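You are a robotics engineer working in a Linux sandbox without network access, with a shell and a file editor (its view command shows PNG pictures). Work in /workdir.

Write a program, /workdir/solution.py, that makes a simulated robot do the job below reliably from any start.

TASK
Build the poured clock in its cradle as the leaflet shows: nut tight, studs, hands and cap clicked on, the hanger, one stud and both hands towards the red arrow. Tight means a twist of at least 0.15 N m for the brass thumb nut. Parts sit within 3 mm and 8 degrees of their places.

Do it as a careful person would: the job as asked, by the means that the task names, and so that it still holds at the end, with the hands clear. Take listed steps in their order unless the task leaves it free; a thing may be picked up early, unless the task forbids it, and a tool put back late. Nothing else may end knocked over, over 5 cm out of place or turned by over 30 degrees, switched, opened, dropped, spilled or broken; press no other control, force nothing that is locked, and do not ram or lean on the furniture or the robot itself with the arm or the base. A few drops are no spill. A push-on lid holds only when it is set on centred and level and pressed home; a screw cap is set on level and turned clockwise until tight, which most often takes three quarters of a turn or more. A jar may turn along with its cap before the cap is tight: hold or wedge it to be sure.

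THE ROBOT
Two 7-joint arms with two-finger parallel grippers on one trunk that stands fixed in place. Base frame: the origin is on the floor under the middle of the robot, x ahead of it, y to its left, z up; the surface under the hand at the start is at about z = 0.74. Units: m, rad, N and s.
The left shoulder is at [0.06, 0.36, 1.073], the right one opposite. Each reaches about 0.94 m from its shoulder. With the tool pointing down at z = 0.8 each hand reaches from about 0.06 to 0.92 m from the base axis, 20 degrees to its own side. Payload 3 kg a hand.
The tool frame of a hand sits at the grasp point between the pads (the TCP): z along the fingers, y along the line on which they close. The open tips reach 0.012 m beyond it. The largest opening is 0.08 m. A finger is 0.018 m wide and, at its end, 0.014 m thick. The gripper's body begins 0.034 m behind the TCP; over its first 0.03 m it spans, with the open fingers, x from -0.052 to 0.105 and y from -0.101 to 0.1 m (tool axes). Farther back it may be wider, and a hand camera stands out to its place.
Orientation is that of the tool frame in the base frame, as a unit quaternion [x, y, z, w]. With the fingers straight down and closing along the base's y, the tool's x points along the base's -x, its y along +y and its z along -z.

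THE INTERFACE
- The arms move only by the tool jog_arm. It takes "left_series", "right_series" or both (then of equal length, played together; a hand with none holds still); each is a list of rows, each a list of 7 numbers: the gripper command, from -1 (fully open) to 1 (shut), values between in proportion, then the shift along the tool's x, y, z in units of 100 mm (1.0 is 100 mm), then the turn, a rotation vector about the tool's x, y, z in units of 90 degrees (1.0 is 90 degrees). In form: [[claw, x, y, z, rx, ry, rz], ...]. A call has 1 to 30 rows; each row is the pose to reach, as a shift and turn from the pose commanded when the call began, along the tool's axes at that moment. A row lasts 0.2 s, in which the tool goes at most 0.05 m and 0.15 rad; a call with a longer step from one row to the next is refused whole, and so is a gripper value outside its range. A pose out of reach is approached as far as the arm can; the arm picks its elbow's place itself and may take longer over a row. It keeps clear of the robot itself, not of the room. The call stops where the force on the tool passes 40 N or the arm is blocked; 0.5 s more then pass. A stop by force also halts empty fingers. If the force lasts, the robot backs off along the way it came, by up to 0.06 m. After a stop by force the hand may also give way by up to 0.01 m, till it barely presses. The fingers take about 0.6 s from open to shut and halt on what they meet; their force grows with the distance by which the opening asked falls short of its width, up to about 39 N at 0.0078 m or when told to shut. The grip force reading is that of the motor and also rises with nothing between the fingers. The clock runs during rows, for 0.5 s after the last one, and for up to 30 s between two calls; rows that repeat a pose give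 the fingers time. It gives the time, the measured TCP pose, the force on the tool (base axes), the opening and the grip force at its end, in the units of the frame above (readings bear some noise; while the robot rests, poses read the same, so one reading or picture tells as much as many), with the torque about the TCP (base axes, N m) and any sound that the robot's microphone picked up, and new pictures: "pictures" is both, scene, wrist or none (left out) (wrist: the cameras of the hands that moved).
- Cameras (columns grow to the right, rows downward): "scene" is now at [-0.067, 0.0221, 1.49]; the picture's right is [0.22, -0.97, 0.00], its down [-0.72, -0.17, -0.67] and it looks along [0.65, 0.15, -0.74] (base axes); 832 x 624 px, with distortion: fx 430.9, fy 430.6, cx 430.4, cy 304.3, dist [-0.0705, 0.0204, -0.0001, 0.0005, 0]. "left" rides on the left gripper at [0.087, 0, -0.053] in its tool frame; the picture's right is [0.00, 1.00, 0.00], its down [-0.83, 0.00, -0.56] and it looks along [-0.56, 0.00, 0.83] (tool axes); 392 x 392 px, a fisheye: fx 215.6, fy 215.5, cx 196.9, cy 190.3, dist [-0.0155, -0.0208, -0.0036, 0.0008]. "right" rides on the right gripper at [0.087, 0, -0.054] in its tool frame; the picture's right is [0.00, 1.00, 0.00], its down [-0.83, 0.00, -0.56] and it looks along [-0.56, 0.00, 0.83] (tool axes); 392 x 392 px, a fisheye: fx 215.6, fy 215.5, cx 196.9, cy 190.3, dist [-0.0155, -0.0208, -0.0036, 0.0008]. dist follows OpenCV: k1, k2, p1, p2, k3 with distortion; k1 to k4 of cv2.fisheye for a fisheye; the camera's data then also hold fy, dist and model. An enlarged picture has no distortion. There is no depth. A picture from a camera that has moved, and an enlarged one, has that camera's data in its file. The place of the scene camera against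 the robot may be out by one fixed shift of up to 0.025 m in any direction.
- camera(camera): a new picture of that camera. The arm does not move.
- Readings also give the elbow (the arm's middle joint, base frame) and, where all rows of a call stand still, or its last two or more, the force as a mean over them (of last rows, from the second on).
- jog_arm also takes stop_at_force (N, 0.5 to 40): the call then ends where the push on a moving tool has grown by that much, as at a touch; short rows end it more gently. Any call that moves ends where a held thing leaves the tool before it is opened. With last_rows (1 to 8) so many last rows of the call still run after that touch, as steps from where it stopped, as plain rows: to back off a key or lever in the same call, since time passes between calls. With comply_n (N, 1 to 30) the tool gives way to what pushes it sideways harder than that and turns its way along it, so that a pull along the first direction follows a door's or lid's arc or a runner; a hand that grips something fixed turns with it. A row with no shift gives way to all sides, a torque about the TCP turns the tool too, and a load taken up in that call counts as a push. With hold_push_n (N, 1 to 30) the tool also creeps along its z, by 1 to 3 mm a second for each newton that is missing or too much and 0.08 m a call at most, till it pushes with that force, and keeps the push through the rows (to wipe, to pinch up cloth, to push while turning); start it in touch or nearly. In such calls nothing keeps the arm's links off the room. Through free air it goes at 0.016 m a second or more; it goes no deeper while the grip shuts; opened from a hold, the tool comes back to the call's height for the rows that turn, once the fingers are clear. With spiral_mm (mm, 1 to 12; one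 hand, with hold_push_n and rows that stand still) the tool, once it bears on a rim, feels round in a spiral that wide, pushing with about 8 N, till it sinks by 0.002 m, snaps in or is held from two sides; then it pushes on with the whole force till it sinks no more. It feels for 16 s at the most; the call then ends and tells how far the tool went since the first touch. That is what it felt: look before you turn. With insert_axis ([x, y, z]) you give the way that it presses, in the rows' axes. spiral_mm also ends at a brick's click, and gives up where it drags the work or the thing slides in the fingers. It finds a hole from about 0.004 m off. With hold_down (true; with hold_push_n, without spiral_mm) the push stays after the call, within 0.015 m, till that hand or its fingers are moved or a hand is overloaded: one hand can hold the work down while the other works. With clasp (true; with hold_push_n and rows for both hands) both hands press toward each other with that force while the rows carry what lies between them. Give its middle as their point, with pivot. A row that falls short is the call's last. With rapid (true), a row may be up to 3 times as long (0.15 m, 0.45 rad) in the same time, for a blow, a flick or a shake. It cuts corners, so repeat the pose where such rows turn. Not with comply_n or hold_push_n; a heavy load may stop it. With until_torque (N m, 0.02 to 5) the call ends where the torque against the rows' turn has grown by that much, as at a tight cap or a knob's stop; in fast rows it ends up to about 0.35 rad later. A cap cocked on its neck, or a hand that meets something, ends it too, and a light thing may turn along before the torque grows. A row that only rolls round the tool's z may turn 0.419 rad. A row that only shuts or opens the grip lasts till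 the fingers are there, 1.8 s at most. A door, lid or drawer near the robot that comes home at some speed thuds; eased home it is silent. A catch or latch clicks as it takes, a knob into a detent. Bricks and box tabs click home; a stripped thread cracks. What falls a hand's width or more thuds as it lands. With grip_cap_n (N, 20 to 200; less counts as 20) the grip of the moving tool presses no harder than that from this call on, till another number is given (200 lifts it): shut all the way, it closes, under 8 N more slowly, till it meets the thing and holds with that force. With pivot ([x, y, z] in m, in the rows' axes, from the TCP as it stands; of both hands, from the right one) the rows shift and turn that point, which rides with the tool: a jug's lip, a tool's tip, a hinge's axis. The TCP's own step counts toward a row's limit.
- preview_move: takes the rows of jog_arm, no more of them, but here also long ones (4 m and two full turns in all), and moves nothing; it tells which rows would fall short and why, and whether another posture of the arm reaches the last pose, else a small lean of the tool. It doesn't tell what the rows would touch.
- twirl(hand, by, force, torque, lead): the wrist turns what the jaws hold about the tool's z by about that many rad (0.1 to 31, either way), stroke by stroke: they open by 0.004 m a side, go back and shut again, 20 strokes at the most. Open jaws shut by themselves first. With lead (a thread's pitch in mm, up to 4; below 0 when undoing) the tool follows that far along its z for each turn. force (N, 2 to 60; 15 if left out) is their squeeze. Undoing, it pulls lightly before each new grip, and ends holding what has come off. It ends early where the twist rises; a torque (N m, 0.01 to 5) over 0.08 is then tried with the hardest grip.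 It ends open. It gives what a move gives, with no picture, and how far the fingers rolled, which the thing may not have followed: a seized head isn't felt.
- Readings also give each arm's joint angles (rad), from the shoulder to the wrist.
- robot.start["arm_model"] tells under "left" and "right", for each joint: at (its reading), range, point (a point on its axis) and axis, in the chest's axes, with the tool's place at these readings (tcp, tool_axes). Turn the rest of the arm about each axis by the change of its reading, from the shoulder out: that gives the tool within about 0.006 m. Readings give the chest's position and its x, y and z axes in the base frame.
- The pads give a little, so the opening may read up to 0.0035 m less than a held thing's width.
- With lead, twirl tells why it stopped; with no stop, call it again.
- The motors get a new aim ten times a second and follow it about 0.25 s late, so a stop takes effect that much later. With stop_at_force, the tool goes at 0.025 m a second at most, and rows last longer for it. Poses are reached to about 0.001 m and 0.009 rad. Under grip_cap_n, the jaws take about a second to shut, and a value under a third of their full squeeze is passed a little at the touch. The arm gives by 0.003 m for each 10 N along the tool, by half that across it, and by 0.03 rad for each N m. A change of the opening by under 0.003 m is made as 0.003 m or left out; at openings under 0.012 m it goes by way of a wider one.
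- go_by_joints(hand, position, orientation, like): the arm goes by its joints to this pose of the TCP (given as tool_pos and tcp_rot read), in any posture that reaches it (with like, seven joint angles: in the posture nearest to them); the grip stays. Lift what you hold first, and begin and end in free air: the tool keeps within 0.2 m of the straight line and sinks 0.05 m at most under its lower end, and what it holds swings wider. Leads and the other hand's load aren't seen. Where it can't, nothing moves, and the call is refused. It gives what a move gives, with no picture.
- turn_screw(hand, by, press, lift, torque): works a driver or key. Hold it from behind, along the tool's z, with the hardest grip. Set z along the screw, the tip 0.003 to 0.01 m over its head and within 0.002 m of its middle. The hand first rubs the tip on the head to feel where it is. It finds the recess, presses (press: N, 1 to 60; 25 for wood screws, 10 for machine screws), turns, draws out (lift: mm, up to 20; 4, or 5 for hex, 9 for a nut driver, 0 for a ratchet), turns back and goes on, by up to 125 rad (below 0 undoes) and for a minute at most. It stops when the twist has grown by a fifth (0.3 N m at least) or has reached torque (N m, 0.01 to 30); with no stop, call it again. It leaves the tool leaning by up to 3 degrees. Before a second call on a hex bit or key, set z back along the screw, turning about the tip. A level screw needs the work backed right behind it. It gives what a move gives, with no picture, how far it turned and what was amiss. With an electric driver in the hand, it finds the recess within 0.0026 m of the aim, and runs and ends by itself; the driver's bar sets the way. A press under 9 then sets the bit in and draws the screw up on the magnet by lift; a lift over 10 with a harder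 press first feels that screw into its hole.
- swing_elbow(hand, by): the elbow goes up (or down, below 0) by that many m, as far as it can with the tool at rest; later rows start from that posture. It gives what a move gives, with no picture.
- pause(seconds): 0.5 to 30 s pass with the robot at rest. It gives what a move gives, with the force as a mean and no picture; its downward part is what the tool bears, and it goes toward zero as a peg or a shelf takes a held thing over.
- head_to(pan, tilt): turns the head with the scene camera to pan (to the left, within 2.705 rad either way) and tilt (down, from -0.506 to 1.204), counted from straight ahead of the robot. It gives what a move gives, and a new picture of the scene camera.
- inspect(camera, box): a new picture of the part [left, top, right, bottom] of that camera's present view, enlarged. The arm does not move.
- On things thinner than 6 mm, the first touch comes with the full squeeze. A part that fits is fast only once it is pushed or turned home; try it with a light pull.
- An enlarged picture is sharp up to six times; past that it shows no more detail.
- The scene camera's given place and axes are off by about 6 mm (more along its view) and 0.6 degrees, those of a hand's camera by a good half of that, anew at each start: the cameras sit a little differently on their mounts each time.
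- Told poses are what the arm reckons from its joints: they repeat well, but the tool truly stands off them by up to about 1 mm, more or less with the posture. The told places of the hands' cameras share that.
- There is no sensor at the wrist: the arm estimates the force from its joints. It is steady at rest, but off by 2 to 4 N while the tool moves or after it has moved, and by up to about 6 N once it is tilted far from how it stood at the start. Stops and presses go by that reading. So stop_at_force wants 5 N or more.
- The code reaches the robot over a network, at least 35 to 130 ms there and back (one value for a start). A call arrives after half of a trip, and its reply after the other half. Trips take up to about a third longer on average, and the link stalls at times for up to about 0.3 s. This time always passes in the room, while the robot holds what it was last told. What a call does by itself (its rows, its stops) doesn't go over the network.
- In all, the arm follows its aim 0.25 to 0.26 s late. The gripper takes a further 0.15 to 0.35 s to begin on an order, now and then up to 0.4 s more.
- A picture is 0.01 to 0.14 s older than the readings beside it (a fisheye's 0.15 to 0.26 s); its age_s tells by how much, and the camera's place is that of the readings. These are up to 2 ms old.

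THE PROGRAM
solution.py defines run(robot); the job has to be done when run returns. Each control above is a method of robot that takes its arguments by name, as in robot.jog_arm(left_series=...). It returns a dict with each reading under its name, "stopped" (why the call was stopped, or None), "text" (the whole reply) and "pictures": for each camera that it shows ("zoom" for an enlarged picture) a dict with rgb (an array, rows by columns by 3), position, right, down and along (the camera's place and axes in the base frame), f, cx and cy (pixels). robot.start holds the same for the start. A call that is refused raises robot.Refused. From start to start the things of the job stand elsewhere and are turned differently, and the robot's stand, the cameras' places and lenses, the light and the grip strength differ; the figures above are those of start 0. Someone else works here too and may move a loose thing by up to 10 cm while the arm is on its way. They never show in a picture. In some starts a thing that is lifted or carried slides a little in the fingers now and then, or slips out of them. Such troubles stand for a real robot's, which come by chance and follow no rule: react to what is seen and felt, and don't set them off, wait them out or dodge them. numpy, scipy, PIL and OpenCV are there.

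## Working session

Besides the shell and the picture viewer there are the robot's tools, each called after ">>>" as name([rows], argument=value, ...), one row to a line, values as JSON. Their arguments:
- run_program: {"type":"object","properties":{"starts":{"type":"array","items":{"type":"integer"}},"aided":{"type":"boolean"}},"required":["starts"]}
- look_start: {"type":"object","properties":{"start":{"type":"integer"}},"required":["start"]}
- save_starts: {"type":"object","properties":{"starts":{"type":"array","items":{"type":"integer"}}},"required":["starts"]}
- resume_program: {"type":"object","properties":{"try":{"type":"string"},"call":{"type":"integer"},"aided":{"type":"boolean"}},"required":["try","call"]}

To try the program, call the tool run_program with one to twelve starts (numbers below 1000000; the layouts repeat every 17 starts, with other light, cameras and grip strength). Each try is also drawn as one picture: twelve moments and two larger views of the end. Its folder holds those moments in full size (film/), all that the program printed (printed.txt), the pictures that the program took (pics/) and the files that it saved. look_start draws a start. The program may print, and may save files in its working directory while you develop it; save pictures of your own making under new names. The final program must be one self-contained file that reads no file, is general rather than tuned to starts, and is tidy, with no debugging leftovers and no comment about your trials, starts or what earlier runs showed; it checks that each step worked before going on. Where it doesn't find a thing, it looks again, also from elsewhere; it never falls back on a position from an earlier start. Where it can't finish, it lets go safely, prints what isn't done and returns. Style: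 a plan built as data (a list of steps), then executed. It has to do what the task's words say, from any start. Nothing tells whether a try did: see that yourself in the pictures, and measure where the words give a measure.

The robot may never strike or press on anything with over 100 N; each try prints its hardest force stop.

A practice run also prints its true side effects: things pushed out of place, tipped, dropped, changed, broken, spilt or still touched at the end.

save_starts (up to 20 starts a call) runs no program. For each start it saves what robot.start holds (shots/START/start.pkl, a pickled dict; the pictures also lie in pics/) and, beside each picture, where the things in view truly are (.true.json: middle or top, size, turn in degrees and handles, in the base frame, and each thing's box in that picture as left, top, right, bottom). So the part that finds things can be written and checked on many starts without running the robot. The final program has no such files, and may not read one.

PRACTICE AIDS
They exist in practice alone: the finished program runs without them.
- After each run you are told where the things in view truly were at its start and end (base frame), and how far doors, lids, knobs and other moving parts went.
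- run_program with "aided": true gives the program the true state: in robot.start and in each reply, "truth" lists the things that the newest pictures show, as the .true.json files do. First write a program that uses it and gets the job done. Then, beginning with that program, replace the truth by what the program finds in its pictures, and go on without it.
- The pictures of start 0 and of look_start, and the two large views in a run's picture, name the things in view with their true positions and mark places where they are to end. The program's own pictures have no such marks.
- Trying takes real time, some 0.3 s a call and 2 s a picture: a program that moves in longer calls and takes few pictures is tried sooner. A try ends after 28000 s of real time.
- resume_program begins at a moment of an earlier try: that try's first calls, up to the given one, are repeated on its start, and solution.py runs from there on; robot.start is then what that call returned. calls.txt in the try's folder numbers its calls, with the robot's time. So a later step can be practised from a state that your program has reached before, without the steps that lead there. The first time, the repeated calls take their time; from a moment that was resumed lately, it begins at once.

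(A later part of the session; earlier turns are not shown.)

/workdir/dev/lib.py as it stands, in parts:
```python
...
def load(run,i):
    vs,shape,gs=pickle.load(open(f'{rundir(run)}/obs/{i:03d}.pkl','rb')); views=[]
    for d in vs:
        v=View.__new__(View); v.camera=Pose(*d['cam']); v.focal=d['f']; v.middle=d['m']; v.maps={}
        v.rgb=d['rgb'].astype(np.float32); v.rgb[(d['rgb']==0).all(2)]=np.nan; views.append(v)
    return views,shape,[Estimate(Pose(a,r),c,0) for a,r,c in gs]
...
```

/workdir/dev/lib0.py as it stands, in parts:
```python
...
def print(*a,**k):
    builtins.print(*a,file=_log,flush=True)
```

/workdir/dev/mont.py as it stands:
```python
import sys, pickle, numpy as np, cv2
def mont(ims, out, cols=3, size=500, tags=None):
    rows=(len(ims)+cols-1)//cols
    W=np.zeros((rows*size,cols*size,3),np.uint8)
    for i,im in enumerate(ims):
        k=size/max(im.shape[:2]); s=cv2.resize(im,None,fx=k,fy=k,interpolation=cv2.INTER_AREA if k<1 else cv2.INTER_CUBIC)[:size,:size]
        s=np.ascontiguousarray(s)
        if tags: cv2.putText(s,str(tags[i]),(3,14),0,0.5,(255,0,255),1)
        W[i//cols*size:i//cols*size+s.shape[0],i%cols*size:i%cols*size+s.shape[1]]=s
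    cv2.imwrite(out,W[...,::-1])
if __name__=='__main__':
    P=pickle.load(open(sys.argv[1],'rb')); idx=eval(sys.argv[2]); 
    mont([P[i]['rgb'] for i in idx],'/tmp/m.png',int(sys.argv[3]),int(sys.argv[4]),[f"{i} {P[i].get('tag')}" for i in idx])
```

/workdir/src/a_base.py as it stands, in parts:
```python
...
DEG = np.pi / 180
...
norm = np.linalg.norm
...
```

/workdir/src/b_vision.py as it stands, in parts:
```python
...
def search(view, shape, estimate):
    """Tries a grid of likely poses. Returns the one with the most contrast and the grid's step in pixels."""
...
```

```bash
cd /workdir/dev; cat ed.py; cat > t58.py <<'E'
from lib import *
import re
R=pickle.load(open('/tmp/hands.pkl','rb'))
def dip(p):
    s=np.log(p.sum(1))
    return max(min(s[max(16,i-12):i].max(),s[i:i+13].max())-s[i] for i in range(20,52))
rows=[]
for r in R:
    m=re.search(r[2].split()[0]+r'\[[^\]]*\]y-?\d+t(\d+)',r[7])
    rows.append((int(m[1]) if m else -1,[float(dip(p)) for p in r[6]],r))
for lo,hi in((-1,0),(0,15),(15,150),(150,181)):
    s=[x for x in rows if lo<=x[0]<hi]
    print(lo,hi,len(s),'max',np.nanpercentile([max(x[1]) for x in s],[0,1,5,50,95,100]).round(3).tolist(),'min',np.nanpercentile([min(x[1]) for x in s],[0,1,5,50,95,100]).round(3).tolist())
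for t,d,r in rows:
    if 15<=t<150 or t<15 and min(d)<0.06 or t>150 and max(d)>0.015: print(t,np.round(d,3).tolist(),r[0],r[1],r[2],f"s{r[3]:.2f} tilt {r[5]/DEG:.0f}",(r[4]*1000).round().tolist(),[round(e[2]/norm(e),2) for e in r[8]])
E
python3 t58.py; awk '$2>1130' ../runs/081_start317/calls.txt | grep inspect | awk '{printf "%s ",$1}' | cut -c1-300
```

```text
def edit(f,*pairs):
    f='/workdir/src/'+f if '/' not in f else f
    s=open(f).read()
    for p in pairs:
        assert s.count(p[0])==1,(s.count(p[0]),p[0])
        if len(p)==2: s=s.replace(*p)
        else:
            i=s.index(p[0]); j=s.index(p[1],i); s=s[:i]+p[2]+s[j:]
    open(f,'w').write(s)
-1 0 7 max [0.046, 0.047, 0.048, 0.171, 0.36, 0.381] min [-0.002, -0.002, -0.001, 0.038, 0.137, 0.148]
0 15 387 max [0.044, 0.093, 0.138, 0.293, 0.412, 0.642] min [-0.0, 0.0, 0.003, 0.018, 0.14, 0.556]
15 150 2 max [0.21, 0.212, 0.221, 0.323, 0.424, 0.435] min [0.124, 0.124, 0.125, 0.138, 0.151, 0.152]
150 181 13 max [0.003, 0.003, 0.004, 0.005, 0.009, 0.011] min [0.001, 0.001, 0.001, 0.003, 0.007, 0.007]
0 [0.265, 0.02] 034_start4 10 white hand s0.94 tilt 1 [620.0, -245.0, 758.0] [np.float64(0.97), np.float64(0.89)]
0 [0.093, 0.0] 038_start0 90 white hand s0.95 tilt 1 [622.0, -145.0, 758.0] [np.float64(0.97), np.float64(0.91)]
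0 [0.289, 0.023] 039_start5 79 yellow hand s0.93 tilt 0 [667.0, -242.0, 757.0] [np.float64(0.97), np.float64(0.84)]
0 [0.262, 0.026] 039_start5 88 white hand s0.94 tilt 0 [665.0, -302.0, 758.0] [np.float64(0.97), np.float64(0.88)]
0 [0.359, 0.018] 039_start8 99 yellow hand s0.93 tilt 0 [662.0, -124.0, 757.0] [np.float64(0.97), np.float64(0.84)]
0 [0.342, 0.003] 039_start8 108 white hand s0.95 tilt 1 [663.0, -184.0, 757.0] [np.float64(0.97), np.float64(0.9)]
0 [0.091, 0.055] 039_start8 118 white hand s0.87 tilt 1 [460.0, 1.0, 741.0] [np.float64(1.0), np.float64(0.85)]
0 [0.453, 0.017] 040_start10 78 yellow hand s0.93 tilt 0 [621.0, -84.0, 757.0] [np.float64(0.97), np.float64(0.84)]
0 [0.389, 0.019] 040_start10 87 white hand s0.94 tilt 0 [622.0, -144.0, 757.0] [np.float64(0.97), np.float64(0.88)]
0 [0.309, 0.018] 040_start7 78 yellow hand s0.93 tilt 0 [618.0, -178.0, 757.0] [np.float64(0.97), np.float64(0.83)]
0 [0.312, 0.011] 040_start7 88 white hand s0.95 tilt 1 [616.0, -238.0, 758.0] [np.float64(0.97), np.float64(0.88)]
0 [0.305, 0.009] 040_start9 79 yellow hand s0.94 tilt 1 [608.0, -296.0, 758.0] [np.float64(0.97), np.float64(0.84)]
0 [0.269, 0.034] 040_start9 88 white hand s0.95 tilt 1 [605.0, -355.0, 758.0] [np.float64(0.98), np.float64(0.88)]
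0 [0.347, 0.007] 041_start11 105 yellow hand s0.94 tilt 0 [621.0, -185.0, 757.0] [np.float64(0.97), np.float64(0.84)]
0 [0.288, 0.007] 041_start11 114 white hand s0.94 tilt 0 [622.0, -245.0, 757.0] [np.float64(0.98), np.float64(0.87)]
0 [0.325, 0.012] 041_start12 86 yellow hand s0.94 tilt 0 [672.0, -235.0, 757.0] [np.float64(0.98), np.float64(0.85)]
0 [0.309, 0.023] 041_start12 95 white hand s0.95 tilt 0 [672.0, -295.0, 758.0] [np.float64(0.98), np.float64(0.88)]
0 [0.349, 0.025] 041_start13 93 yellow hand s0.93 tilt 0 [622.0, -184.0, 757.0] [np.float64(0.96), np.float64(0.85)]
0 [0.323, 0.013] 041_start13 103 white hand s0.95 tilt 1 [621.0, -244.0, 758.0] [np.float64(0.97), np.float64(0.89)]
0 [0.306, 0.017] 041_start6 93 yellow hand s0.93 tilt 0 [621.0, -235.0, 758.0] [np.float64(0.96), np.float64(0.8)]
0 [0.284, 0.007] 041_start6 102 white hand s0.95 tilt 1 [621.0, -294.0, 758.0] [np.float64(0.97), np.float64(0.89)]
0 [0.372, 0.006] 046_start1 97 yellow hand s0.94 tilt 1 [616.0, -81.0, 757.0] [np.float64(0.97), np.float64(0.84)]
0 [0.331, 0.009] 046_start1 107 white hand s0.94 tilt 0 [614.0, -141.0, 757.0] [np.float64(0.97), np.float64(0.88)]
0 [0.295, 0.015] 046_start14 82 yellow hand s0.93 tilt 0 [671.0, -235.0, 757.0] [np.float64(0.98), np.float64(0.84)]
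0 [0.308, 0.027] 046_start14 92 white hand s0.94 tilt 0 [671.0, -295.0, 757.0] [np.float64(0.98), np.float64(0.89)]
0 [0.291, 0.002] 046_start15 86 yellow hand s0.93 tilt 1 [721.0, -285.0, 758.0] [np.float64(0.98), np.float64(0.85)]
0 [0.326, 0.006] 046_start16 84 yellow hand s0.93 tilt 0 [605.0, -81.0, 758.0] [np.float64(0.96), np.float64(0.84)]
0 [0.313, 0.012] 046_start16 94 white hand s0.95 tilt 0 [608.0, -141.0, 757.0] [np.float64(0.96), np.float64(0.88)]
0 [0.283, 0.01] 046_start2 88 yellow hand s0.93 tilt 0 [657.0, -190.0, 758.0] [np.float64(0.97), np.float64(0.84)]
0 [0.227, 0.001] 046_start2 98 white hand s0.94 tilt 0 [662.0, -249.0, 757.0] [np.float64(0.97), np.float64(0.88)]
0 [0.353, 0.012] 046_start3 80 yellow hand s0.94 tilt 0 [614.0, -231.0, 757.0] [np.float64(0.97), np.float64(0.84)]
0 [0.3, 0.018] 046_start3 90 white hand s0.94 tilt 1 [606.0, -290.0, 757.0] [np.float64(0.98), np.float64(0.88)]
0 [0.282, 0.027] 046_start4 84 yellow hand s0.93 tilt 1 [621.0, -185.0, 758.0] [np.float64(0.98), np.float64(0.84)]
0 [0.274, 0.006] 046_start4 94 white hand s0.95 tilt 1 [621.0, -245.0, 758.0] [np.float64(0.98), np.float64(0.89)]
0 [0.318, 0.012] 046_start8 101 yellow hand s0.93 tilt 1 [662.0, -124.0, 758.0] [np.float64(0.97), np.float64(0.84)]
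-1 [0.052, -0.001] 046_start8 112 yellow hand s0.60 tilt 2 [754.0, 92.0, 797.0] [np.float64(0.96), np.float64(0.77)]
-1 [0.046, -0.002] 046_start8 122 yellow hand s0.65 tilt 1 [755.0, 92.0, 796.0] [np.float64(0.94), np.float64(0.72)]
0 [0.315, 0.027] 047_start102 85 yellow hand s0.94 tilt 1 [620.0, -85.0, 758.0] [np.float64(0.97), np.float64(0.84)]
0 [0.258, 0.008] 047_start102 96 white hand s0.95 tilt 1 [619.0, -145.0, 758.0] [np.float64(0.97), np.float64(0.88)]
0 [0.315, 0.018] 047_start103 78 yellow hand s0.94 tilt 0 [616.0, -81.0, 757.0] [np.float64(0.97), np.float64(0.83)]
0 [0.293, 0.011] 047_start103 88 white hand s0.95 tilt 0 [613.0, -141.0, 758.0] [np.float64(0.97), np.float64(0.88)]
0 [0.382, 0.016] 047_start104 86 yellow hand s0.93 tilt 0 [657.0, -190.0, 757.0] [np.float64(0.97), np.float64(0.84)]
0 [0.307, 0.023] 047_start104 96 white hand s0.95 tilt 1 [661.0, -250.0, 757.0] [np.float64(0.97), np.float64(0.89)]
0 [0.374, 0.022] 047_start105 81 yellow hand s0.94 tilt 1 [614.0, -231.0, 757.0] [np.float64(0.97), np.float64(0.84)]
0 [0.308, 0.013] 047_start105 91 white hand s0.94 tilt 1 [606.0, -290.0, 757.0] [np.float64(0.97), np.float64(0.88)]
0 [0.313, 0.02] 047_start107 82 yellow hand s0.93 tilt 0 [667.0, -242.0, 757.0] [np.float64(0.97), np.float64(0.86)]
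0 [0.277, 0.029] 047_start107 92 white hand s0.95 tilt 0 [665.0, -301.0, 757.0] [np.float64(0.97), np.float64(0.9)]
0 [0.268, 0.025] 047_start108 105 yellow hand s0.94 tilt 0 [622.0, -235.0, 757.0] [np.float64(0.97), np.float64(0.84)]
0 [0.304, 0.017] 047_start108 115 white hand s0.95 tilt 1 [622.0, -296.0, 757.0] [np.float64(0.97), np.float64(0.89)]
0 [0.37, 0.014] 047_start109 80 yellow hand s0.94 tilt 0 [618.0, -178.0, 758.0] [np.float64(0.97), np.float64(0.86)]
0 [0.318, 0.006] 047_start109 90 white hand s0.95 tilt 1 [617.0, -238.0, 758.0] [np.float64(0.97), np.float64(0.89)]
0 [0.267, 0.014] 047_start111 79 yellow hand s0.93 tilt 0 [609.0, -296.0, 757.0] [np.float64(0.97), np.float64(0.84)]
0 [0.186, 0.01] 047_start111 83 yellow hand s0.91 tilt 1 [626.0, -270.0, 749.0] [np.float64(0.97), np.float64(0.84)]
0 [0.03, 0.173] 047_start111 87 yellow hand s0.90 tilt 0 [627.0, -270.0, 749.0] [np.float64(0.98), np.float64(0.78)]
0 [0.044, 0.031] 047_start111 91 yellow hand s0.90 tilt 0 [626.0, -270.0, 749.0] [np.float64(0.98), np.float64(0.82)]
0 [0.082, 0.001] 047_start111 95 yellow hand s0.91 tilt 0 [626.0, -270.0, 749.0] [np.float64(0.97), np.float64(0.84)]
0 [0.052, 0.121] 047_start111 99 yellow hand s0.90 tilt 0 [627.0, -270.0, 749.0] [np.float64(0.98), np.float64(0.79)]
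0 [0.078, 0.026] 047_start111 103 yellow hand s0.90 tilt 0 [626.0, -270.0, 749.0] [np.float64(0.98), np.float64(0.82)]
0 [0.358, 0.011] 047_start112 80 yellow hand s0.93 tilt 0 [622.0, -85.0, 757.0] [np.float64(0.96), np.float64(0.86)]
0 [0.427, 0.021] 047_start112 91 white hand s0.94 tilt 0 [622.0, -145.0, 757.0] [np.float64(0.97), np.float64(0.9)]
0 [0.273, 0.006] 047_start15 85 yellow hand s0.94 tilt 1 [721.0, -285.0, 758.0] [np.float64(0.98), np.float64(0.85)]
0 [0.298, 0.027] 047_start15 97 white hand s0.95 tilt 1 [721.0, -345.0, 758.0] [np.float64(0.98), np.float64(0.89)]
0 [0.283, 0.025] 047_start4 84 yellow hand s0.93 tilt 1 [620.0, -185.0, 758.0] [np.float64(0.98), np.float64(0.84)]
0 [0.257, 0.013] 047_start4 94 white hand s0.95 tilt 1 [620.0, -245.0, 758.0] [np.float64(0.97), np.float64(0.89)]
0 [0.387, 0.013] 047_start8 88 yellow hand s0.93 tilt 1 [662.0, -124.0, 758.0] [np.float64(0.97), np.float64(0.85)]
0 [0.354, 0.006] 047_start8 98 white hand s0.94 tilt 1 [663.0, -184.0, 757.0] [np.float64(0.97), np.float64(0.89)]
0 [0.362, 0.029] 048_start111 0 yellow hand s0.93 tilt 0 [609.0, -296.0, 757.0] [np.float64(0.97), np.float64(0.84)]
0 [0.405, 0.006] 048_start111 4 yellow hand s0.86 tilt 1 [629.0, -265.0, 749.0] [np.float64(0.96), np.float64(0.84)]
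0 [0.352, 0.014] 050_start119 110 yellow hand s0.93 tilt 0 [622.0, -86.0, 758.0] [np.float64(0.97), np.float64(0.83)]
0 [0.331, 0.032] 050_start119 124 yellow hand s0.93 tilt 0 [638.0, -37.0, 750.0] [np.float64(0.97), np.float64(0.82)]
0 [0.26, 0.03] 050_start119 135 white hand s0.86 tilt 1 [635.0, -135.0, 751.0] [np.float64(0.97), np.float64(0.87)]
0 [0.244, 0.015] 050_start119 137 white hand s0.89 tilt 2 [638.0, -133.0, 752.0] [np.float64(0.97), np.float64(0.85)]
0 [0.265, 0.026] 050_start119 139 white hand s0.88 tilt 1 [645.0, -126.0, 751.0] [np.float64(0.97), np.float64(0.87)]
0 [0.279, 0.014] 050_start119 141 white hand s0.87 tilt 1 [652.0, -123.0, 750.0] [np.float64(0.97), np.float64(0.87)]
0 [0.329, 0.044] 050_start119 143 white hand s0.87 tilt 0 [656.0, -123.0, 751.0] [np.float64(0.94), np.float64(0.84)]
0 [0.323, 0.052] 050_start119 145 white hand s0.86 tilt 0 [660.0, -122.0, 751.0] [np.float64(0.94), np.float64(0.84)]
0 [0.345, 0.048] 050_start119 147 white hand s0.87 tilt 0 [661.0, -121.0, 751.0] [np.float64(0.94), np.float64(0.84)]
0 [0.351, 0.054] 050_start119 149 white hand s0.87 tilt 1 [664.0, -120.0, 751.0] [np.float64(0.94), np.float64(0.84)]
0 [0.152, 0.041] 050_start119 151 white hand s0.87 tilt 1 [671.0, -119.0, 751.0] [np.float64(0.99), np.float64(0.83)]
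0 [0.157, 0.039] 050_start119 153 white hand s0.86 tilt 1 [678.0, -118.0, 751.0] [np.float64(0.99), np.float64(0.84)]
0 [0.111, 0.014] 050_start119 157 white hand s0.87 tilt 2 [679.0, -119.0, 752.0] [np.float64(0.97), np.float64(0.84)]
0 [0.279, 0.031] 050_start119 161 white hand s0.87 tilt 0 [679.0, -120.0, 751.0] [np.float64(0.94), np.float64(0.84)]
0 [0.337, 0.03] 050_start119 163 white hand s0.87 tilt 0 [689.0, -122.0, 751.0] [np.float64(0.94), np.float64(0.84)]
0 [0.3, 0.018] 050_start121 90 yellow hand s0.94 tilt 1 [657.0, -190.0, 758.0] [np.float64(0.97), np.float64(0.84)]
0 [0.375, 0.028] 050_start121 94 yellow hand s0.81 tilt 1 [701.0, -80.0, 741.0] [np.float64(0.96), np.float64(0.83)]
0 [0.384, 0.029] 050_start121 96 yellow hand s0.82 tilt 1 [684.0, -80.0, 741.0] [np.float64(0.96), np.float64(0.83)]
0 [0.378, 0.01] 050_start121 98 yellow hand s0.82 tilt 1 [671.0, -75.0, 741.0] [np.float64(0.95), np.float64(0.83)]
0 [0.294, 0.028] 050_start121 111 white hand s0.95 tilt 1 [661.0, -250.0, 758.0] [np.float64(0.97), np.float64(0.89)]
0 [0.284, 0.003] 050_start121 115 white hand s0.89 tilt 0 [671.0, -223.0, 750.0] [np.float64(0.96), np.float64(0.87)]
0 [0.342, 0.0] 050_start121 117 white hand s0.89 tilt 1 [673.0, -223.0, 750.0] [np.float64(0.95), np.float64(0.87)]
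0 [0.266, 0.01] 050_start121 119 white hand s0.89 tilt 1 [672.0, -223.0, 750.0] [np.float64(0.95), np.float64(0.87)]
0 [0.329, 0.001] 050_start121 121 white hand s0.89 tilt 0 [676.0, -222.0, 750.0] [np.float64(0.95), np.float64(0.87)]
0 [0.215, 0.011] 050_start121 131 white hand s0.89 tilt 1 [714.0, -217.0, 750.0] [np.float64(0.98), np.float64(0.87)]
0 [0.204, 0.029] 050_start121 133 white hand s0.88 tilt 1 [722.0, -217.0, 750.0] [np.float64(0.98), np.float64(0.87)]
0 [0.279, 0.003] 050_start121 137 white hand s0.90 tilt 0 [726.0, -197.0, 750.0] [np.float64(0.96), np.float64(0.87)]
0 [0.43, 0.023] 050_start123 92 yellow hand s0.93 tilt 0 [622.0, -185.0, 757.0] [np.float64(0.97), np.float64(0.84)]
0 [0.364, 0.016] 050_start123 98 yellow hand s0.78 tilt 1 [675.0, -81.0, 741.0] [np.float64(0.95), np.float64(0.85)]
0 [0.369, 0.014] 050_start123 104 yellow hand s0.80 tilt 0 [675.0, -81.0, 741.0] [np.float64(0.95), np.float64(0.85)]
0 [0.391, 0.02] 050_start123 118 white hand s0.95 tilt 0 [622.0, -245.0, 757.0] [np.float64(0.97), np.float64(0.88)]
0 [0.485, 0.041] 050_start123 122 white hand s0.87 tilt 0 [653.0, -197.0, 749.0] [np.float64(0.94), np.float64(0.86)]
0 [0.405, 0.033] 050_start128 96 yellow hand s0.94 tilt 1 [608.0, -296.0, 758.0] [np.float64(0.97), np.float64(0.85)]
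0 [0.367, 0.015] 050_start128 124 white hand s0.94 tilt 1 [605.0, -355.0, 758.0] [np.float64(0.97), np.float64(0.89)]
0 [0.408, 0.031] 050_start128 128 white hand s0.91 tilt 1 [625.0, -324.0, 750.0] [np.float64(0.96), np.float64(0.88)]
0 [0.437, 0.043] 050_start128 130 white hand s0.91 tilt 1 [626.0, -325.0, 751.0] [np.float64(0.96), np.float64(0.88)]
0 [0.4, 0.032] 050_start128 132 white hand s0.91 tilt 1 [627.0, -325.0, 750.0] [np.float64(0.96), np.float64(0.88)]
0 [0.368, 0.038] 050_start128 134 white hand s0.91 tilt 1 [629.0, -325.0, 750.0] [np.float64(0.96), np.float64(0.88)]
0 [0.184, 0.038] 050_start128 144 white hand s0.86 tilt 1 [640.0, -324.0, 751.0] [np.float64(0.99), np.float64(0.87)]
0 [0.253, 0.02] 050_start128 146 white hand s0.86 tilt 6 [639.0, -324.0, 752.0] [np.float64(0.99), np.float64(0.83)]
0 [0.222, 0.038] 050_start128 148 white hand s0.86 tilt 1 [640.0, -325.0, 750.0] [np.float64(0.99), np.float64(0.87)]
0 [0.254, 0.038] 050_start128 150 white hand s0.86 tilt 1 [641.0, -324.0, 751.0] [np.float64(0.99), np.float64(0.87)]
0 [0.403, 0.055] 050_start128 152 white hand s0.91 tilt 1 [643.0, -326.0, 750.0] [np.float64(0.96), np.float64(0.88)]
0 [0.419, 0.055] 050_start128 154 white hand s0.92 tilt 1 [644.0, -325.0, 750.0] [np.float64(0.96), np.float64(0.87)]
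0 [0.412, 0.052] 050_start128 156 white hand s0.91 tilt 1 [645.0, -325.0, 750.0] [np.float64(0.96), np.float64(0.87)]
0 [0.429, 0.055] 050_start128 158 white hand s0.90 tilt 1 [647.0, -325.0, 750.0] [np.float64(0.96), np.float64(0.88)]
0 [0.288, 0.035] 050_start128 168 white hand s0.85 tilt 7 [660.0, -325.0, 752.0] [np.float64(1.0), np.float64(0.82)]
0 [0.249, 0.02] 050_start128 170 white hand s0.86 tilt 6 [663.0, -325.0, 752.0] [np.float64(0.99), np.float64(0.82)]
0 [0.258, 0.02] 050_start128 172 white hand s0.86 tilt 1 [666.0, -324.0, 750.0] [np.float64(0.99), np.float64(0.87)]
0 [0.274, 0.031] 050_start128 174 white hand s0.85 tilt 1 [676.0, -319.0, 751.0] [np.float64(0.99), np.float64(0.86)]
0 [0.322, 0.023] 050_start128 178 white hand s0.93 tilt 1 [689.0, -279.0, 750.0] [np.float64(0.97), np.float64(0.88)]
0 [0.419, 0.007] 050_start129 97 yellow hand s0.94 tilt 0 [622.0, -85.0, 758.0] [np.float64(0.97), np.float64(0.85)]
0 [0.36, 0.013] 050_start129 101 white hand s0.95 tilt 1 [622.0, -145.0, 758.0] [np.float64(0.96), np.float64(0.89)]
0 [0.209, 0.014] 050_start131 99 yellow hand s0.93 tilt 1 [672.0, -234.0, 757.0] [np.float64(0.97), np.float64(0.82)]
0 [0.209, -0.0] 050_start131 103 yellow hand s0.91 tilt 1 [696.0, -157.0, 741.0] [np.float64(0.97), np.float64(0.83)]
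< truncated lines 137-223 >
... 106.0, 809.0] [np.float64(0.8), np.float64(0.71)]
0 [0.267, 0.019] 059_start232 77 yellow hand s0.94 tilt 1 [620.0, -185.0, 758.0] [np.float64(0.96), np.float64(0.83)]
0 [0.236, 0.026] 059_start232 87 white hand s0.95 tilt 1 [620.0, -244.0, 758.0] [np.float64(0.96), np.float64(0.89)]
0 [0.218, 0.018] 059_start233 80 yellow hand s0.94 tilt 0 [671.0, -235.0, 758.0] [np.float64(0.97), np.float64(0.82)]
0 [0.189, 0.0] 059_start233 90 white hand s0.95 tilt 1 [671.0, -295.0, 758.0] [np.float64(0.98), np.float64(0.87)]
0 [0.262, 0.022] 064_start234 92 yellow hand s0.94 tilt 0 [621.0, -185.0, 758.0] [np.float64(0.97), np.float64(0.83)]
0 [0.26, 0.013] 064_start234 103 white hand s0.94 tilt 1 [621.0, -245.0, 758.0] [np.float64(0.97), np.float64(0.88)]
0 [0.242, 0.01] 064_start235 97 yellow hand s0.93 tilt 0 [671.0, -235.0, 758.0] [np.float64(0.97), np.float64(0.82)]
0 [0.308, 0.02] 064_start235 107 white hand s0.95 tilt 1 [671.0, -295.0, 758.0] [np.float64(0.98), np.float64(0.88)]
0 [0.202, 0.016] 064_start236 87 yellow hand s0.93 tilt 0 [721.0, -284.0, 757.0] [np.float64(0.97), np.float64(0.84)]
0 [0.13, 0.001] 064_start236 99 white hand s0.94 tilt 0 [721.0, -344.0, 757.0] [np.float64(0.98), np.float64(0.89)]
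0 [0.324, 0.016] 064_start237 96 yellow hand s0.93 tilt 1 [604.0, -82.0, 757.0] [np.float64(0.96), np.float64(0.83)]
0 [0.333, 0.016] 064_start237 106 white hand s0.94 tilt 1 [607.0, -142.0, 757.0] [np.float64(0.96), np.float64(0.89)]
0 [0.375, 0.012] 064_start238 83 yellow hand s0.94 tilt 0 [622.0, -84.0, 758.0] [np.float64(0.97), np.float64(0.84)]
0 [0.327, 0.017] 064_start238 93 white hand s0.94 tilt 0 [622.0, -144.0, 758.0] [np.float64(0.97), np.float64(0.9)]
0 [0.383, 0.013] 064_start239 115 yellow hand s0.93 tilt 0 [615.0, -81.0, 757.0] [np.float64(0.97), np.float64(0.83)]
0 [0.381, 0.007] 064_start239 125 white hand s0.95 tilt 1 [613.0, -140.0, 758.0] [np.float64(0.97), np.float64(0.88)]
0 [0.261, 0.028] 064_start240 117 yellow hand s0.93 tilt 0 [656.0, -188.0, 758.0] [np.float64(0.97), np.float64(0.82)]
0 [0.329, 0.017] 064_start240 127 white hand s0.95 tilt 0 [661.0, -248.0, 758.0] [np.float64(0.97), np.float64(0.88)]
0 [0.325, 0.007] 064_start241 82 yellow hand s0.92 tilt 1 [615.0, -232.0, 756.0] [np.float64(0.97), np.float64(0.81)]
0 [0.374, 0.02] 064_start241 92 white hand s0.94 tilt 1 [607.0, -291.0, 756.0] [np.float64(0.97), np.float64(0.86)]
0 [0.182, 0.019] 064_start242 92 yellow hand s0.93 tilt 1 [621.0, -184.0, 757.0] [np.float64(0.97), np.float64(0.82)]
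0 [0.149, 0.005] 064_start242 103 white hand s0.94 tilt 1 [621.0, -244.0, 757.0] [np.float64(0.98), np.float64(0.87)]
0 [0.289, 0.027] 064_start243 83 yellow hand s0.94 tilt 0 [667.0, -241.0, 757.0] [np.float64(0.97), np.float64(0.82)]
0 [0.323, 0.017] 064_start243 93 white hand s0.94 tilt 0 [665.0, -302.0, 758.0] [np.float64(0.97), np.float64(0.88)]
0 [0.299, 0.013] 064_start244 141 yellow hand s0.94 tilt 0 [622.0, -235.0, 757.0] [np.float64(0.96), np.float64(0.83)]
0 [0.336, 0.023] 064_start244 151 white hand s0.94 tilt 0 [622.0, -295.0, 757.0] [np.float64(0.97), np.float64(0.89)]
0 [0.231, 0.012] 064_start245 98 yellow hand s0.93 tilt 1 [618.0, -178.0, 758.0] [np.float64(0.96), np.float64(0.81)]
0 [0.261, 0.008] 064_start245 108 white hand s0.95 tilt 1 [617.0, -238.0, 758.0] [np.float64(0.97), np.float64(0.87)]
0 [0.299, 0.026] 065_start240 89 yellow hand s0.93 tilt 0 [657.0, -188.0, 758.0] [np.float64(0.97), np.float64(0.83)]
0 [0.29, 0.012] 065_start240 99 white hand s0.94 tilt 0 [662.0, -248.0, 757.0] [np.float64(0.97), np.float64(0.88)]
0 [0.253, 0.025] 065_start244 83 yellow hand s0.93 tilt 0 [623.0, -235.0, 757.0] [np.float64(0.97), np.float64(0.81)]
0 [0.303, 0.003] 065_start244 93 white hand s0.94 tilt 0 [623.0, -295.0, 757.0] [np.float64(0.97), np.float64(0.88)]
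0 [0.359, 0.008] 065_start246 103 yellow hand s0.94 tilt 1 [663.0, -124.0, 758.0] [np.float64(0.97), np.float64(0.82)]
0 [0.363, 0.015] 065_start246 114 white hand s0.95 tilt 1 [664.0, -184.0, 758.0] [np.float64(0.97), np.float64(0.89)]
0 [0.291, 0.018] 065_start247 81 yellow hand s0.93 tilt 0 [609.0, -296.0, 757.0] [np.float64(0.97), np.float64(0.81)]
0 [0.247, 0.005] 065_start247 91 white hand s0.94 tilt 0 [605.0, -355.0, 758.0] [np.float64(0.97), np.float64(0.87)]
0 [0.329, 0.015] 065_start248 92 yellow hand s0.93 tilt 1 [621.0, -85.0, 758.0] [np.float64(0.97), np.float64(0.83)]
0 [0.353, 0.011] 065_start248 102 white hand s0.94 tilt 1 [621.0, -145.0, 758.0] [np.float64(0.97), np.float64(0.88)]
0 [0.298, 0.011] 065_start249 78 yellow hand s0.93 tilt 1 [621.0, -185.0, 758.0] [np.float64(0.97), np.float64(0.83)]
0 [0.293, 0.023] 065_start249 88 white hand s0.94 tilt 1 [621.0, -245.0, 758.0] [np.float64(0.98), np.float64(0.89)]
0 [0.132, 0.014] 065_start250 80 yellow hand s0.93 tilt 0 [672.0, -236.0, 758.0] [np.float64(0.97), np.float64(0.81)]
0 [0.235, 0.004] 065_start250 90 white hand s0.95 tilt 1 [672.0, -295.0, 758.0] [np.float64(0.97), np.float64(0.88)]
0 [0.38, 0.018] 065_start251 82 yellow hand s0.94 tilt 0 [622.0, -184.0, 757.0] [np.float64(0.97), np.float64(0.84)]
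0 [0.353, 0.031] 065_start251 93 white hand s0.94 tilt 0 [622.0, -244.0, 758.0] [np.float64(0.97), np.float64(0.89)]
0 [0.237, 0.013] 065_start252 82 yellow hand s0.94 tilt 0 [672.0, -234.0, 758.0] [np.float64(0.97), np.float64(0.83)]
0 [0.278, 0.03] 065_start252 97 white hand s0.95 tilt 0 [672.0, -295.0, 757.0] [np.float64(0.97), np.float64(0.89)]
0 [0.35, 0.026] 065_start254 120 yellow hand s0.94 tilt 0 [605.0, -81.0, 757.0] [np.float64(0.97), np.float64(0.84)]
0 [0.338, 0.015] 065_start254 130 white hand s0.94 tilt 0 [608.0, -141.0, 758.0] [np.float64(0.97), np.float64(0.89)]
0 [0.345, 0.016] 065_start255 90 yellow hand s0.93 tilt 0 [622.0, -85.0, 758.0] [np.float64(0.96), np.float64(0.83)]
0 [0.278, 0.01] 065_start255 100 white hand s0.95 tilt 0 [622.0, -145.0, 757.0] [np.float64(0.96), np.float64(0.89)]
0 [0.212, 0.018] 066_start244 83 yellow hand s0.93 tilt 0 [623.0, -235.0, 757.0] [np.float64(0.97), np.float64(0.82)]
0 [0.313, 0.008] 066_start244 93 white hand s0.94 tilt 0 [622.0, -295.0, 757.0] [np.float64(0.97), np.float64(0.88)]
0 [0.233, 0.009] 066_start253 87 yellow hand s0.93 tilt 0 [721.0, -285.0, 757.0] [np.float64(0.97), np.float64(0.81)]
0 [0.297, 0.021] 066_start253 99 white hand s0.94 tilt 0 [721.0, -345.0, 757.0] [np.float64(0.97), np.float64(0.87)]
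0 [0.307, 0.005] 066_start256 83 yellow hand s0.93 tilt 0 [616.0, -81.0, 757.0] [np.float64(0.97), np.float64(0.82)]
0 [0.3, 0.007] 066_start256 93 white hand s0.94 tilt 0 [613.0, -141.0, 756.0] [np.float64(0.97), np.float64(0.88)]
0 [0.237, 0.017] 066_start257 102 yellow hand s0.94 tilt 0 [657.0, -189.0, 758.0] [np.float64(0.97), np.float64(0.82)]
0 [0.288, 0.028] 066_start257 117 white hand s0.94 tilt 1 [661.0, -249.0, 757.0] [np.float64(0.97), np.float64(0.89)]
0 [0.213, 0.007] 066_start258 82 yellow hand s0.93 tilt 0 [614.0, -231.0, 757.0] [np.float64(0.97), np.float64(0.81)]
0 [0.254, 0.008] 066_start258 92 white hand s0.95 tilt 1 [606.0, -290.0, 757.0] [np.float64(0.98), np.float64(0.87)]
0 [0.334, 0.013] 066_start259 84 yellow hand s0.93 tilt 0 [622.0, -185.0, 757.0] [np.float64(0.97), np.float64(0.82)]
0 [0.323, 0.007] 066_start259 94 white hand s0.94 tilt 0 [622.0, -245.0, 757.0] [np.float64(0.97), np.float64(0.88)]
0 [0.333, 0.017] 066_start260 82 yellow hand s0.94 tilt 0 [667.0, -242.0, 757.0] [np.float64(0.97), np.float64(0.82)]
0 [0.387, 0.014] 066_start260 92 white hand s0.94 tilt 0 [665.0, -301.0, 758.0] [np.float64(0.97), np.float64(0.88)]
0 [0.194, 0.006] 066_start261 91 yellow hand s0.93 tilt 1 [621.0, -234.0, 758.0] [np.float64(0.96), np.float64(0.77)]
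0 [0.217, 0.011] 066_start261 101 white hand s0.94 tilt 1 [621.0, -294.0, 758.0] [np.float64(0.97), np.float64(0.88)]
0 [0.246, 0.01] 066_start262 82 yellow hand s0.93 tilt 0 [619.0, -177.0, 757.0] [np.float64(0.97), np.float64(0.8)]
0 [0.298, 0.015] 066_start262 92 white hand s0.94 tilt 0 [618.0, -237.0, 757.0] [np.float64(0.98), np.float64(0.86)]
0 [0.258, 0.016] 066_start263 87 yellow hand s0.94 tilt 1 [662.0, -125.0, 757.0] [np.float64(0.97), np.float64(0.82)]
0 [0.233, 0.014] 066_start263 97 white hand s0.95 tilt 1 [662.0, -185.0, 758.0] [np.float64(0.97), np.float64(0.87)]
0 [0.283, 0.026] 066_start264 90 yellow hand s0.93 tilt 0 [613.0, -296.0, 758.0] [np.float64(0.97), np.float64(0.83)]
0 [0.32, 0.017] 066_start264 100 white hand s0.95 tilt 0 [608.0, -357.0, 757.0] [np.float64(0.98), np.float64(0.89)]
0 [0.401, 0.006] 066_start265 86 yellow hand s0.94 tilt 0 [622.0, -85.0, 757.0] [np.float64(0.96), np.float64(0.82)]
0 [0.349, 0.004] 066_start265 96 white hand s0.94 tilt 0 [622.0, -145.0, 757.0] [np.float64(0.96), np.float64(0.88)]
0 [0.348, 0.017] 068_start301 82 yellow hand s0.93 tilt 0 [672.0, -234.0, 759.0] [np.float64(0.96), np.float64(0.83)]
0 [0.313, 0.027] 068_start301 92 white hand s0.94 tilt 1 [673.0, -294.0, 758.0] [np.float64(0.97), np.float64(0.89)]
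0 [0.255, 0.023] 068_start303 100 yellow hand s0.93 tilt 0 [671.0, -235.0, 756.0] [np.float64(0.97), np.float64(0.82)]
0 [0.298, 0.032] 068_start303 110 white hand s0.95 tilt 1 [670.0, -295.0, 757.0] [np.float64(0.98), np.float64(0.88)]
0 [0.327, 0.005] 073_start282 0 yellow hand s0.94 tilt 0 [622.0, -85.0, 758.0] [np.float64(0.97), np.float64(0.82)]
0 [0.34, 0.008] 073_start282 9 white hand s0.94 tilt 0 [622.0, -145.0, 758.0] [np.float64(0.97), np.float64(0.88)]
0 [0.3, 0.013] 074_start286 82 yellow hand s0.93 tilt 0 [672.0, -235.0, 757.0] [np.float64(0.98), np.float64(0.83)]
0 [0.3, 0.024] 074_start286 91 white hand s0.94 tilt 0 [672.0, -294.0, 757.0] [np.float64(0.98), np.float64(0.89)]
0 [0.215, 0.006] 074_start288 86 yellow hand s0.94 tilt 0 [604.0, -81.0, 757.0] [np.float64(0.97), np.float64(0.83)]
0 [0.298, 0.006] 074_start288 95 white hand s0.94 tilt 1 [607.0, -141.0, 757.0] [np.float64(0.97), np.float64(0.88)]
0 [0.303, 0.01] 074_start290 80 yellow hand s0.94 tilt 1 [615.0, -81.0, 758.0] [np.float64(0.96), np.float64(0.83)]
0 [0.281, 0.013] 074_start290 89 white hand s0.94 tilt 1 [613.0, -141.0, 758.0] [np.float64(0.96), np.float64(0.88)]
0 [0.324, 0.017] 074_start291 91 yellow hand s0.94 tilt 0 [657.0, -190.0, 757.0] [np.float64(0.97), np.float64(0.83)]
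0 [0.318, 0.02] 074_start291 100 white hand s0.95 tilt 1 [661.0, -250.0, 757.0] [np.float64(0.98), np.float64(0.89)]
0 [0.356, 0.022] 074_start292 80 yellow hand s0.94 tilt 0 [614.0, -230.0, 757.0] [np.float64(0.97), np.float64(0.83)]
0 [0.343, 0.016] 074_start292 89 white hand s0.95 tilt 1 [607.0, -289.0, 757.0] [np.float64(0.97), np.float64(0.89)]
0 [0.189, 0.013] 074_start295 101 yellow hand s0.93 tilt 0 [620.0, -235.0, 757.0] [np.float64(0.97), np.float64(0.81)]
0 [0.188, 0.008] 074_start295 110 white hand s0.94 tilt 1 [620.0, -295.0, 758.0] [np.float64(0.98), np.float64(0.87)]
0 [0.333, 0.023] 074_start296 82 yellow hand s0.93 tilt 0 [619.0, -178.0, 757.0] [np.float64(0.97), np.float64(0.83)]
0 [0.294, 0.021] 074_start296 91 white hand s0.94 tilt 1 [617.0, -238.0, 757.0] [np.float64(0.97), np.float64(0.89)]
0 [0.246, 0.014] 074_start297 93 yellow hand s0.93 tilt 0 [664.0, -125.0, 757.0] [np.float64(0.97), np.float64(0.83)]
0 [0.302, 0.017] 074_start297 102 white hand s0.94 tilt 0 [664.0, -185.0, 757.0] [np.float64(0.97), np.float64(0.89)]
0 [0.236, 0.008] 074_start298 81 yellow hand s0.94 tilt 1 [607.0, -296.0, 758.0] [np.float64(0.98), np.float64(0.82)]
0 [0.226, 0.007] 074_start298 90 white hand s0.95 tilt 1 [604.0, -356.0, 758.0] [np.float64(0.98), np.float64(0.87)]
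0 [0.369, 0.013] 074_start299 89 yellow hand s0.94 tilt 1 [620.0, -85.0, 758.0] [np.float64(0.97), np.float64(0.83)]
0 [0.293, 0.016] 074_start299 98 white hand s0.95 tilt 1 [621.0, -145.0, 758.0] [np.float64(0.96), np.float64(0.88)]
0 [0.344, 0.009] 080_start412 83 yellow hand s0.93 tilt 0 [621.0, -185.0, 758.0] [np.float64(0.96), np.float64(0.83)]
0 [0.375, 0.009] 080_start412 92 white hand s0.94 tilt 1 [621.0, -244.0, 757.0] [np.float64(0.97), np.float64(0.89)]
0 [0.256, 0.026] 080_start413 87 yellow hand s0.94 tilt 0 [668.0, -242.0, 758.0] [np.float64(0.98), np.float64(0.83)]
0 [0.249, 0.022] 080_start413 96 white hand s0.95 tilt 0 [665.0, -302.0, 758.0] [np.float64(0.98), np.float64(0.88)]
0 [0.273, 0.018] 080_start414 96 yellow hand s0.94 tilt 0 [622.0, -235.0, 758.0] [np.float64(0.97), np.float64(0.83)]
0 [0.264, 0.012] 080_start414 105 white hand s0.95 tilt 0 [622.0, -295.0, 757.0] [np.float64(0.97), np.float64(0.89)]
0 [0.278, 0.01] 080_start415 87 yellow hand s0.94 tilt 0 [619.0, -178.0, 757.0] [np.float64(0.98), np.float64(0.83)]
0 [0.288, 0.011] 080_start415 96 white hand s0.95 tilt 1 [617.0, -238.0, 757.0] [np.float64(0.98), np.float64(0.89)]
0 [0.184, 0.016] 080_start416 94 yellow hand s0.93 tilt 0 [663.0, -125.0, 757.0] [np.float64(0.97), np.float64(0.84)]
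0 [0.274, 0.015] 080_start416 103 white hand s0.94 tilt 0 [663.0, -185.0, 757.0] [np.float64(0.97), np.float64(0.89)]
0 [0.221, 0.002] 080_start417 97 yellow hand s0.93 tilt 1 [609.0, -297.0, 758.0] [np.float64(0.97), np.float64(0.81)]
0 [0.303, 0.011] 080_start417 106 white hand s0.94 tilt 1 [605.0, -357.0, 757.0] [np.float64(0.97), np.float64(0.88)]
0 [0.353, 0.009] 080_start418 79 yellow hand s0.93 tilt 0 [621.0, -85.0, 757.0] [np.float64(0.96), np.float64(0.83)]
0 [0.328, 0.008] 080_start418 88 white hand s0.94 tilt 1 [621.0, -145.0, 757.0] [np.float64(0.96), np.float64(0.88)]
0 [0.335, 0.02] 080_start419 78 yellow hand s0.93 tilt 0 [623.0, -186.0, 758.0] [np.float64(0.96), np.float64(0.83)]
0 [0.319, 0.026] 080_start419 87 white hand s0.95 tilt 0 [623.0, -245.0, 757.0] [np.float64(0.97), np.float64(0.89)]
0 [0.323, 0.014] 080_start420 79 yellow hand s0.94 tilt 0 [672.0, -234.0, 758.0] [np.float64(0.97), np.float64(0.84)]
0 [0.349, 0.016] 080_start420 88 white hand s0.95 tilt 0 [672.0, -294.0, 757.0] [np.float64(0.97), np.float64(0.9)]
0 [0.354, 0.005] 080_start421 87 yellow hand s0.94 tilt 0 [622.0, -184.0, 757.0] [np.float64(0.97), np.float64(0.83)]
0 [0.37, 0.012] 080_start421 97 white hand s0.95 tilt 1 [621.0, -244.0, 758.0] [np.float64(0.97), np.float64(0.88)]
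0 [0.209, 0.029] 080_start422 97 yellow hand s0.94 tilt 0 [672.0, -234.0, 758.0] [np.float64(0.97), np.float64(0.81)]
0 [0.26, 0.015] 080_start422 106 white hand s0.95 tilt 1 [672.0, -294.0, 757.0] [np.float64(0.98), np.float64(0.87)]
0 [0.198, 0.019] 080_start423 88 yellow hand s0.93 tilt 1 [721.0, -284.0, 758.0] [np.float64(0.97), np.float64(0.82)]
0 [0.222, 0.008] 080_start423 99 white hand s0.95 tilt 1 [721.0, -345.0, 758.0] [np.float64(0.98), np.float64(0.88)]
465 467 489 506 518 528 533 534 538 540 544 546 553 555 557 576 579 581 586 587 590 592 595 597 604 606 625 643 655 664 669 670 674 676 679 681 688 690 708 724 734 744 749 750 754 756 759 761 768 770 788 805 817 827 832 833 837 839 842 844 851 853 871 888 900 911 916 917 921 923 926 928 935 937 955 
```

```bash
cd /workdir/dev; cat > t58.py <<'E'
from lib import *
import re
R=pickle.load(open('/tmp/hands.pkl','rb'))
def dip(p):
    s=np.log(p.sum(1))
    return max(min(s[max(16,i-12):i].max(),s[i:i+13].max())-s[i] for i in range(20,52))
up=[];dn=[]
for r in R:
    m=re.search(r[2].split()[0]+r'\[[^\]]*\]y-?\d+t(\d+)',r[7]); t=int(m[1]) if m else 0
    for p,e in zip(r[6],r[8]): (dn if t>150 else up).append((e[0]/e[2],dip(p),r[0],r[1],r[3]))
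for lo,hi in zip((-9,-.5,-.4,-.3,-.25,-.2,-.15,-.1,0,.2),(-.5,-.4,-.3,-.25,-.2,-.15,-.1,0,.2,9)):
    a=[x[1] for x in up if lo<=x[0]<hi]; b=[x[1] for x in dn if lo<=x[0]<hi]
    print(lo,hi,len(a),np.nanpercentile(a,[0,5,50]).round(3).tolist() if a else '',len(b),round(float(max(b,default=0)),3))
print([(round(float(x[0]),2),round(float(x[1]),3),x[2],x[3],round(float(x[4]),2)) for x in up if x[0]>-.2 and x[1]<.08])
E
python3 t58.py; cd ..;  dev/pm 081_start317 4 260 465 467 489 506 544 546 553 555
```

```text
-9 -0.5 242 [-0.0, 0.004, 0.015] 1 0.003
-0.5 -0.4 68 [0.0, 0.0, 0.026] 4 0.008
-0.4 -0.3 13 [0.001, 0.006, 0.041] 0 0.0
-0.3 -0.25 12 [0.03, 0.031, 0.051] 0 0.0
-0.25 -0.2 11 [0.055, 0.062, 0.099] 4 0.009
-0.2 -0.15 12 [0.03, 0.042, 0.103] 0 0.0
-0.15 -0.1 36 [0.044, 0.092, 0.14] 4 0.007
-0.1 0 123 [0.038, 0.116, 0.247] 0 0.0
0 0.2 215 [0.052, 0.151, 0.308] 1 0.004
0.2 9 60 [-0.002, 0.142, 0.342] 12 0.011
[(0.16, 0.052, '046_start8', 112, 0.6), (0.82, -0.001, '046_start8', 112, 0.6), (0.23, 0.046, '046_start8', 122, 0.65), (0.94, -0.002, '046_start8', 122, 0.65), (-0.19, 0.03, '047_start111', 87, 0.9), (-0.15, 0.044, '047_start111', 91, 0.9), (-0.19, 0.052, '047_start111', 99, 0.9), (-0.16, 0.078, '047_start111', 103, 0.9), (-0.06, 0.038, '050_start133', 133, 0.89), (-0.03, 0.075, '072_start282', 0, 0.87)]
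224 224
```

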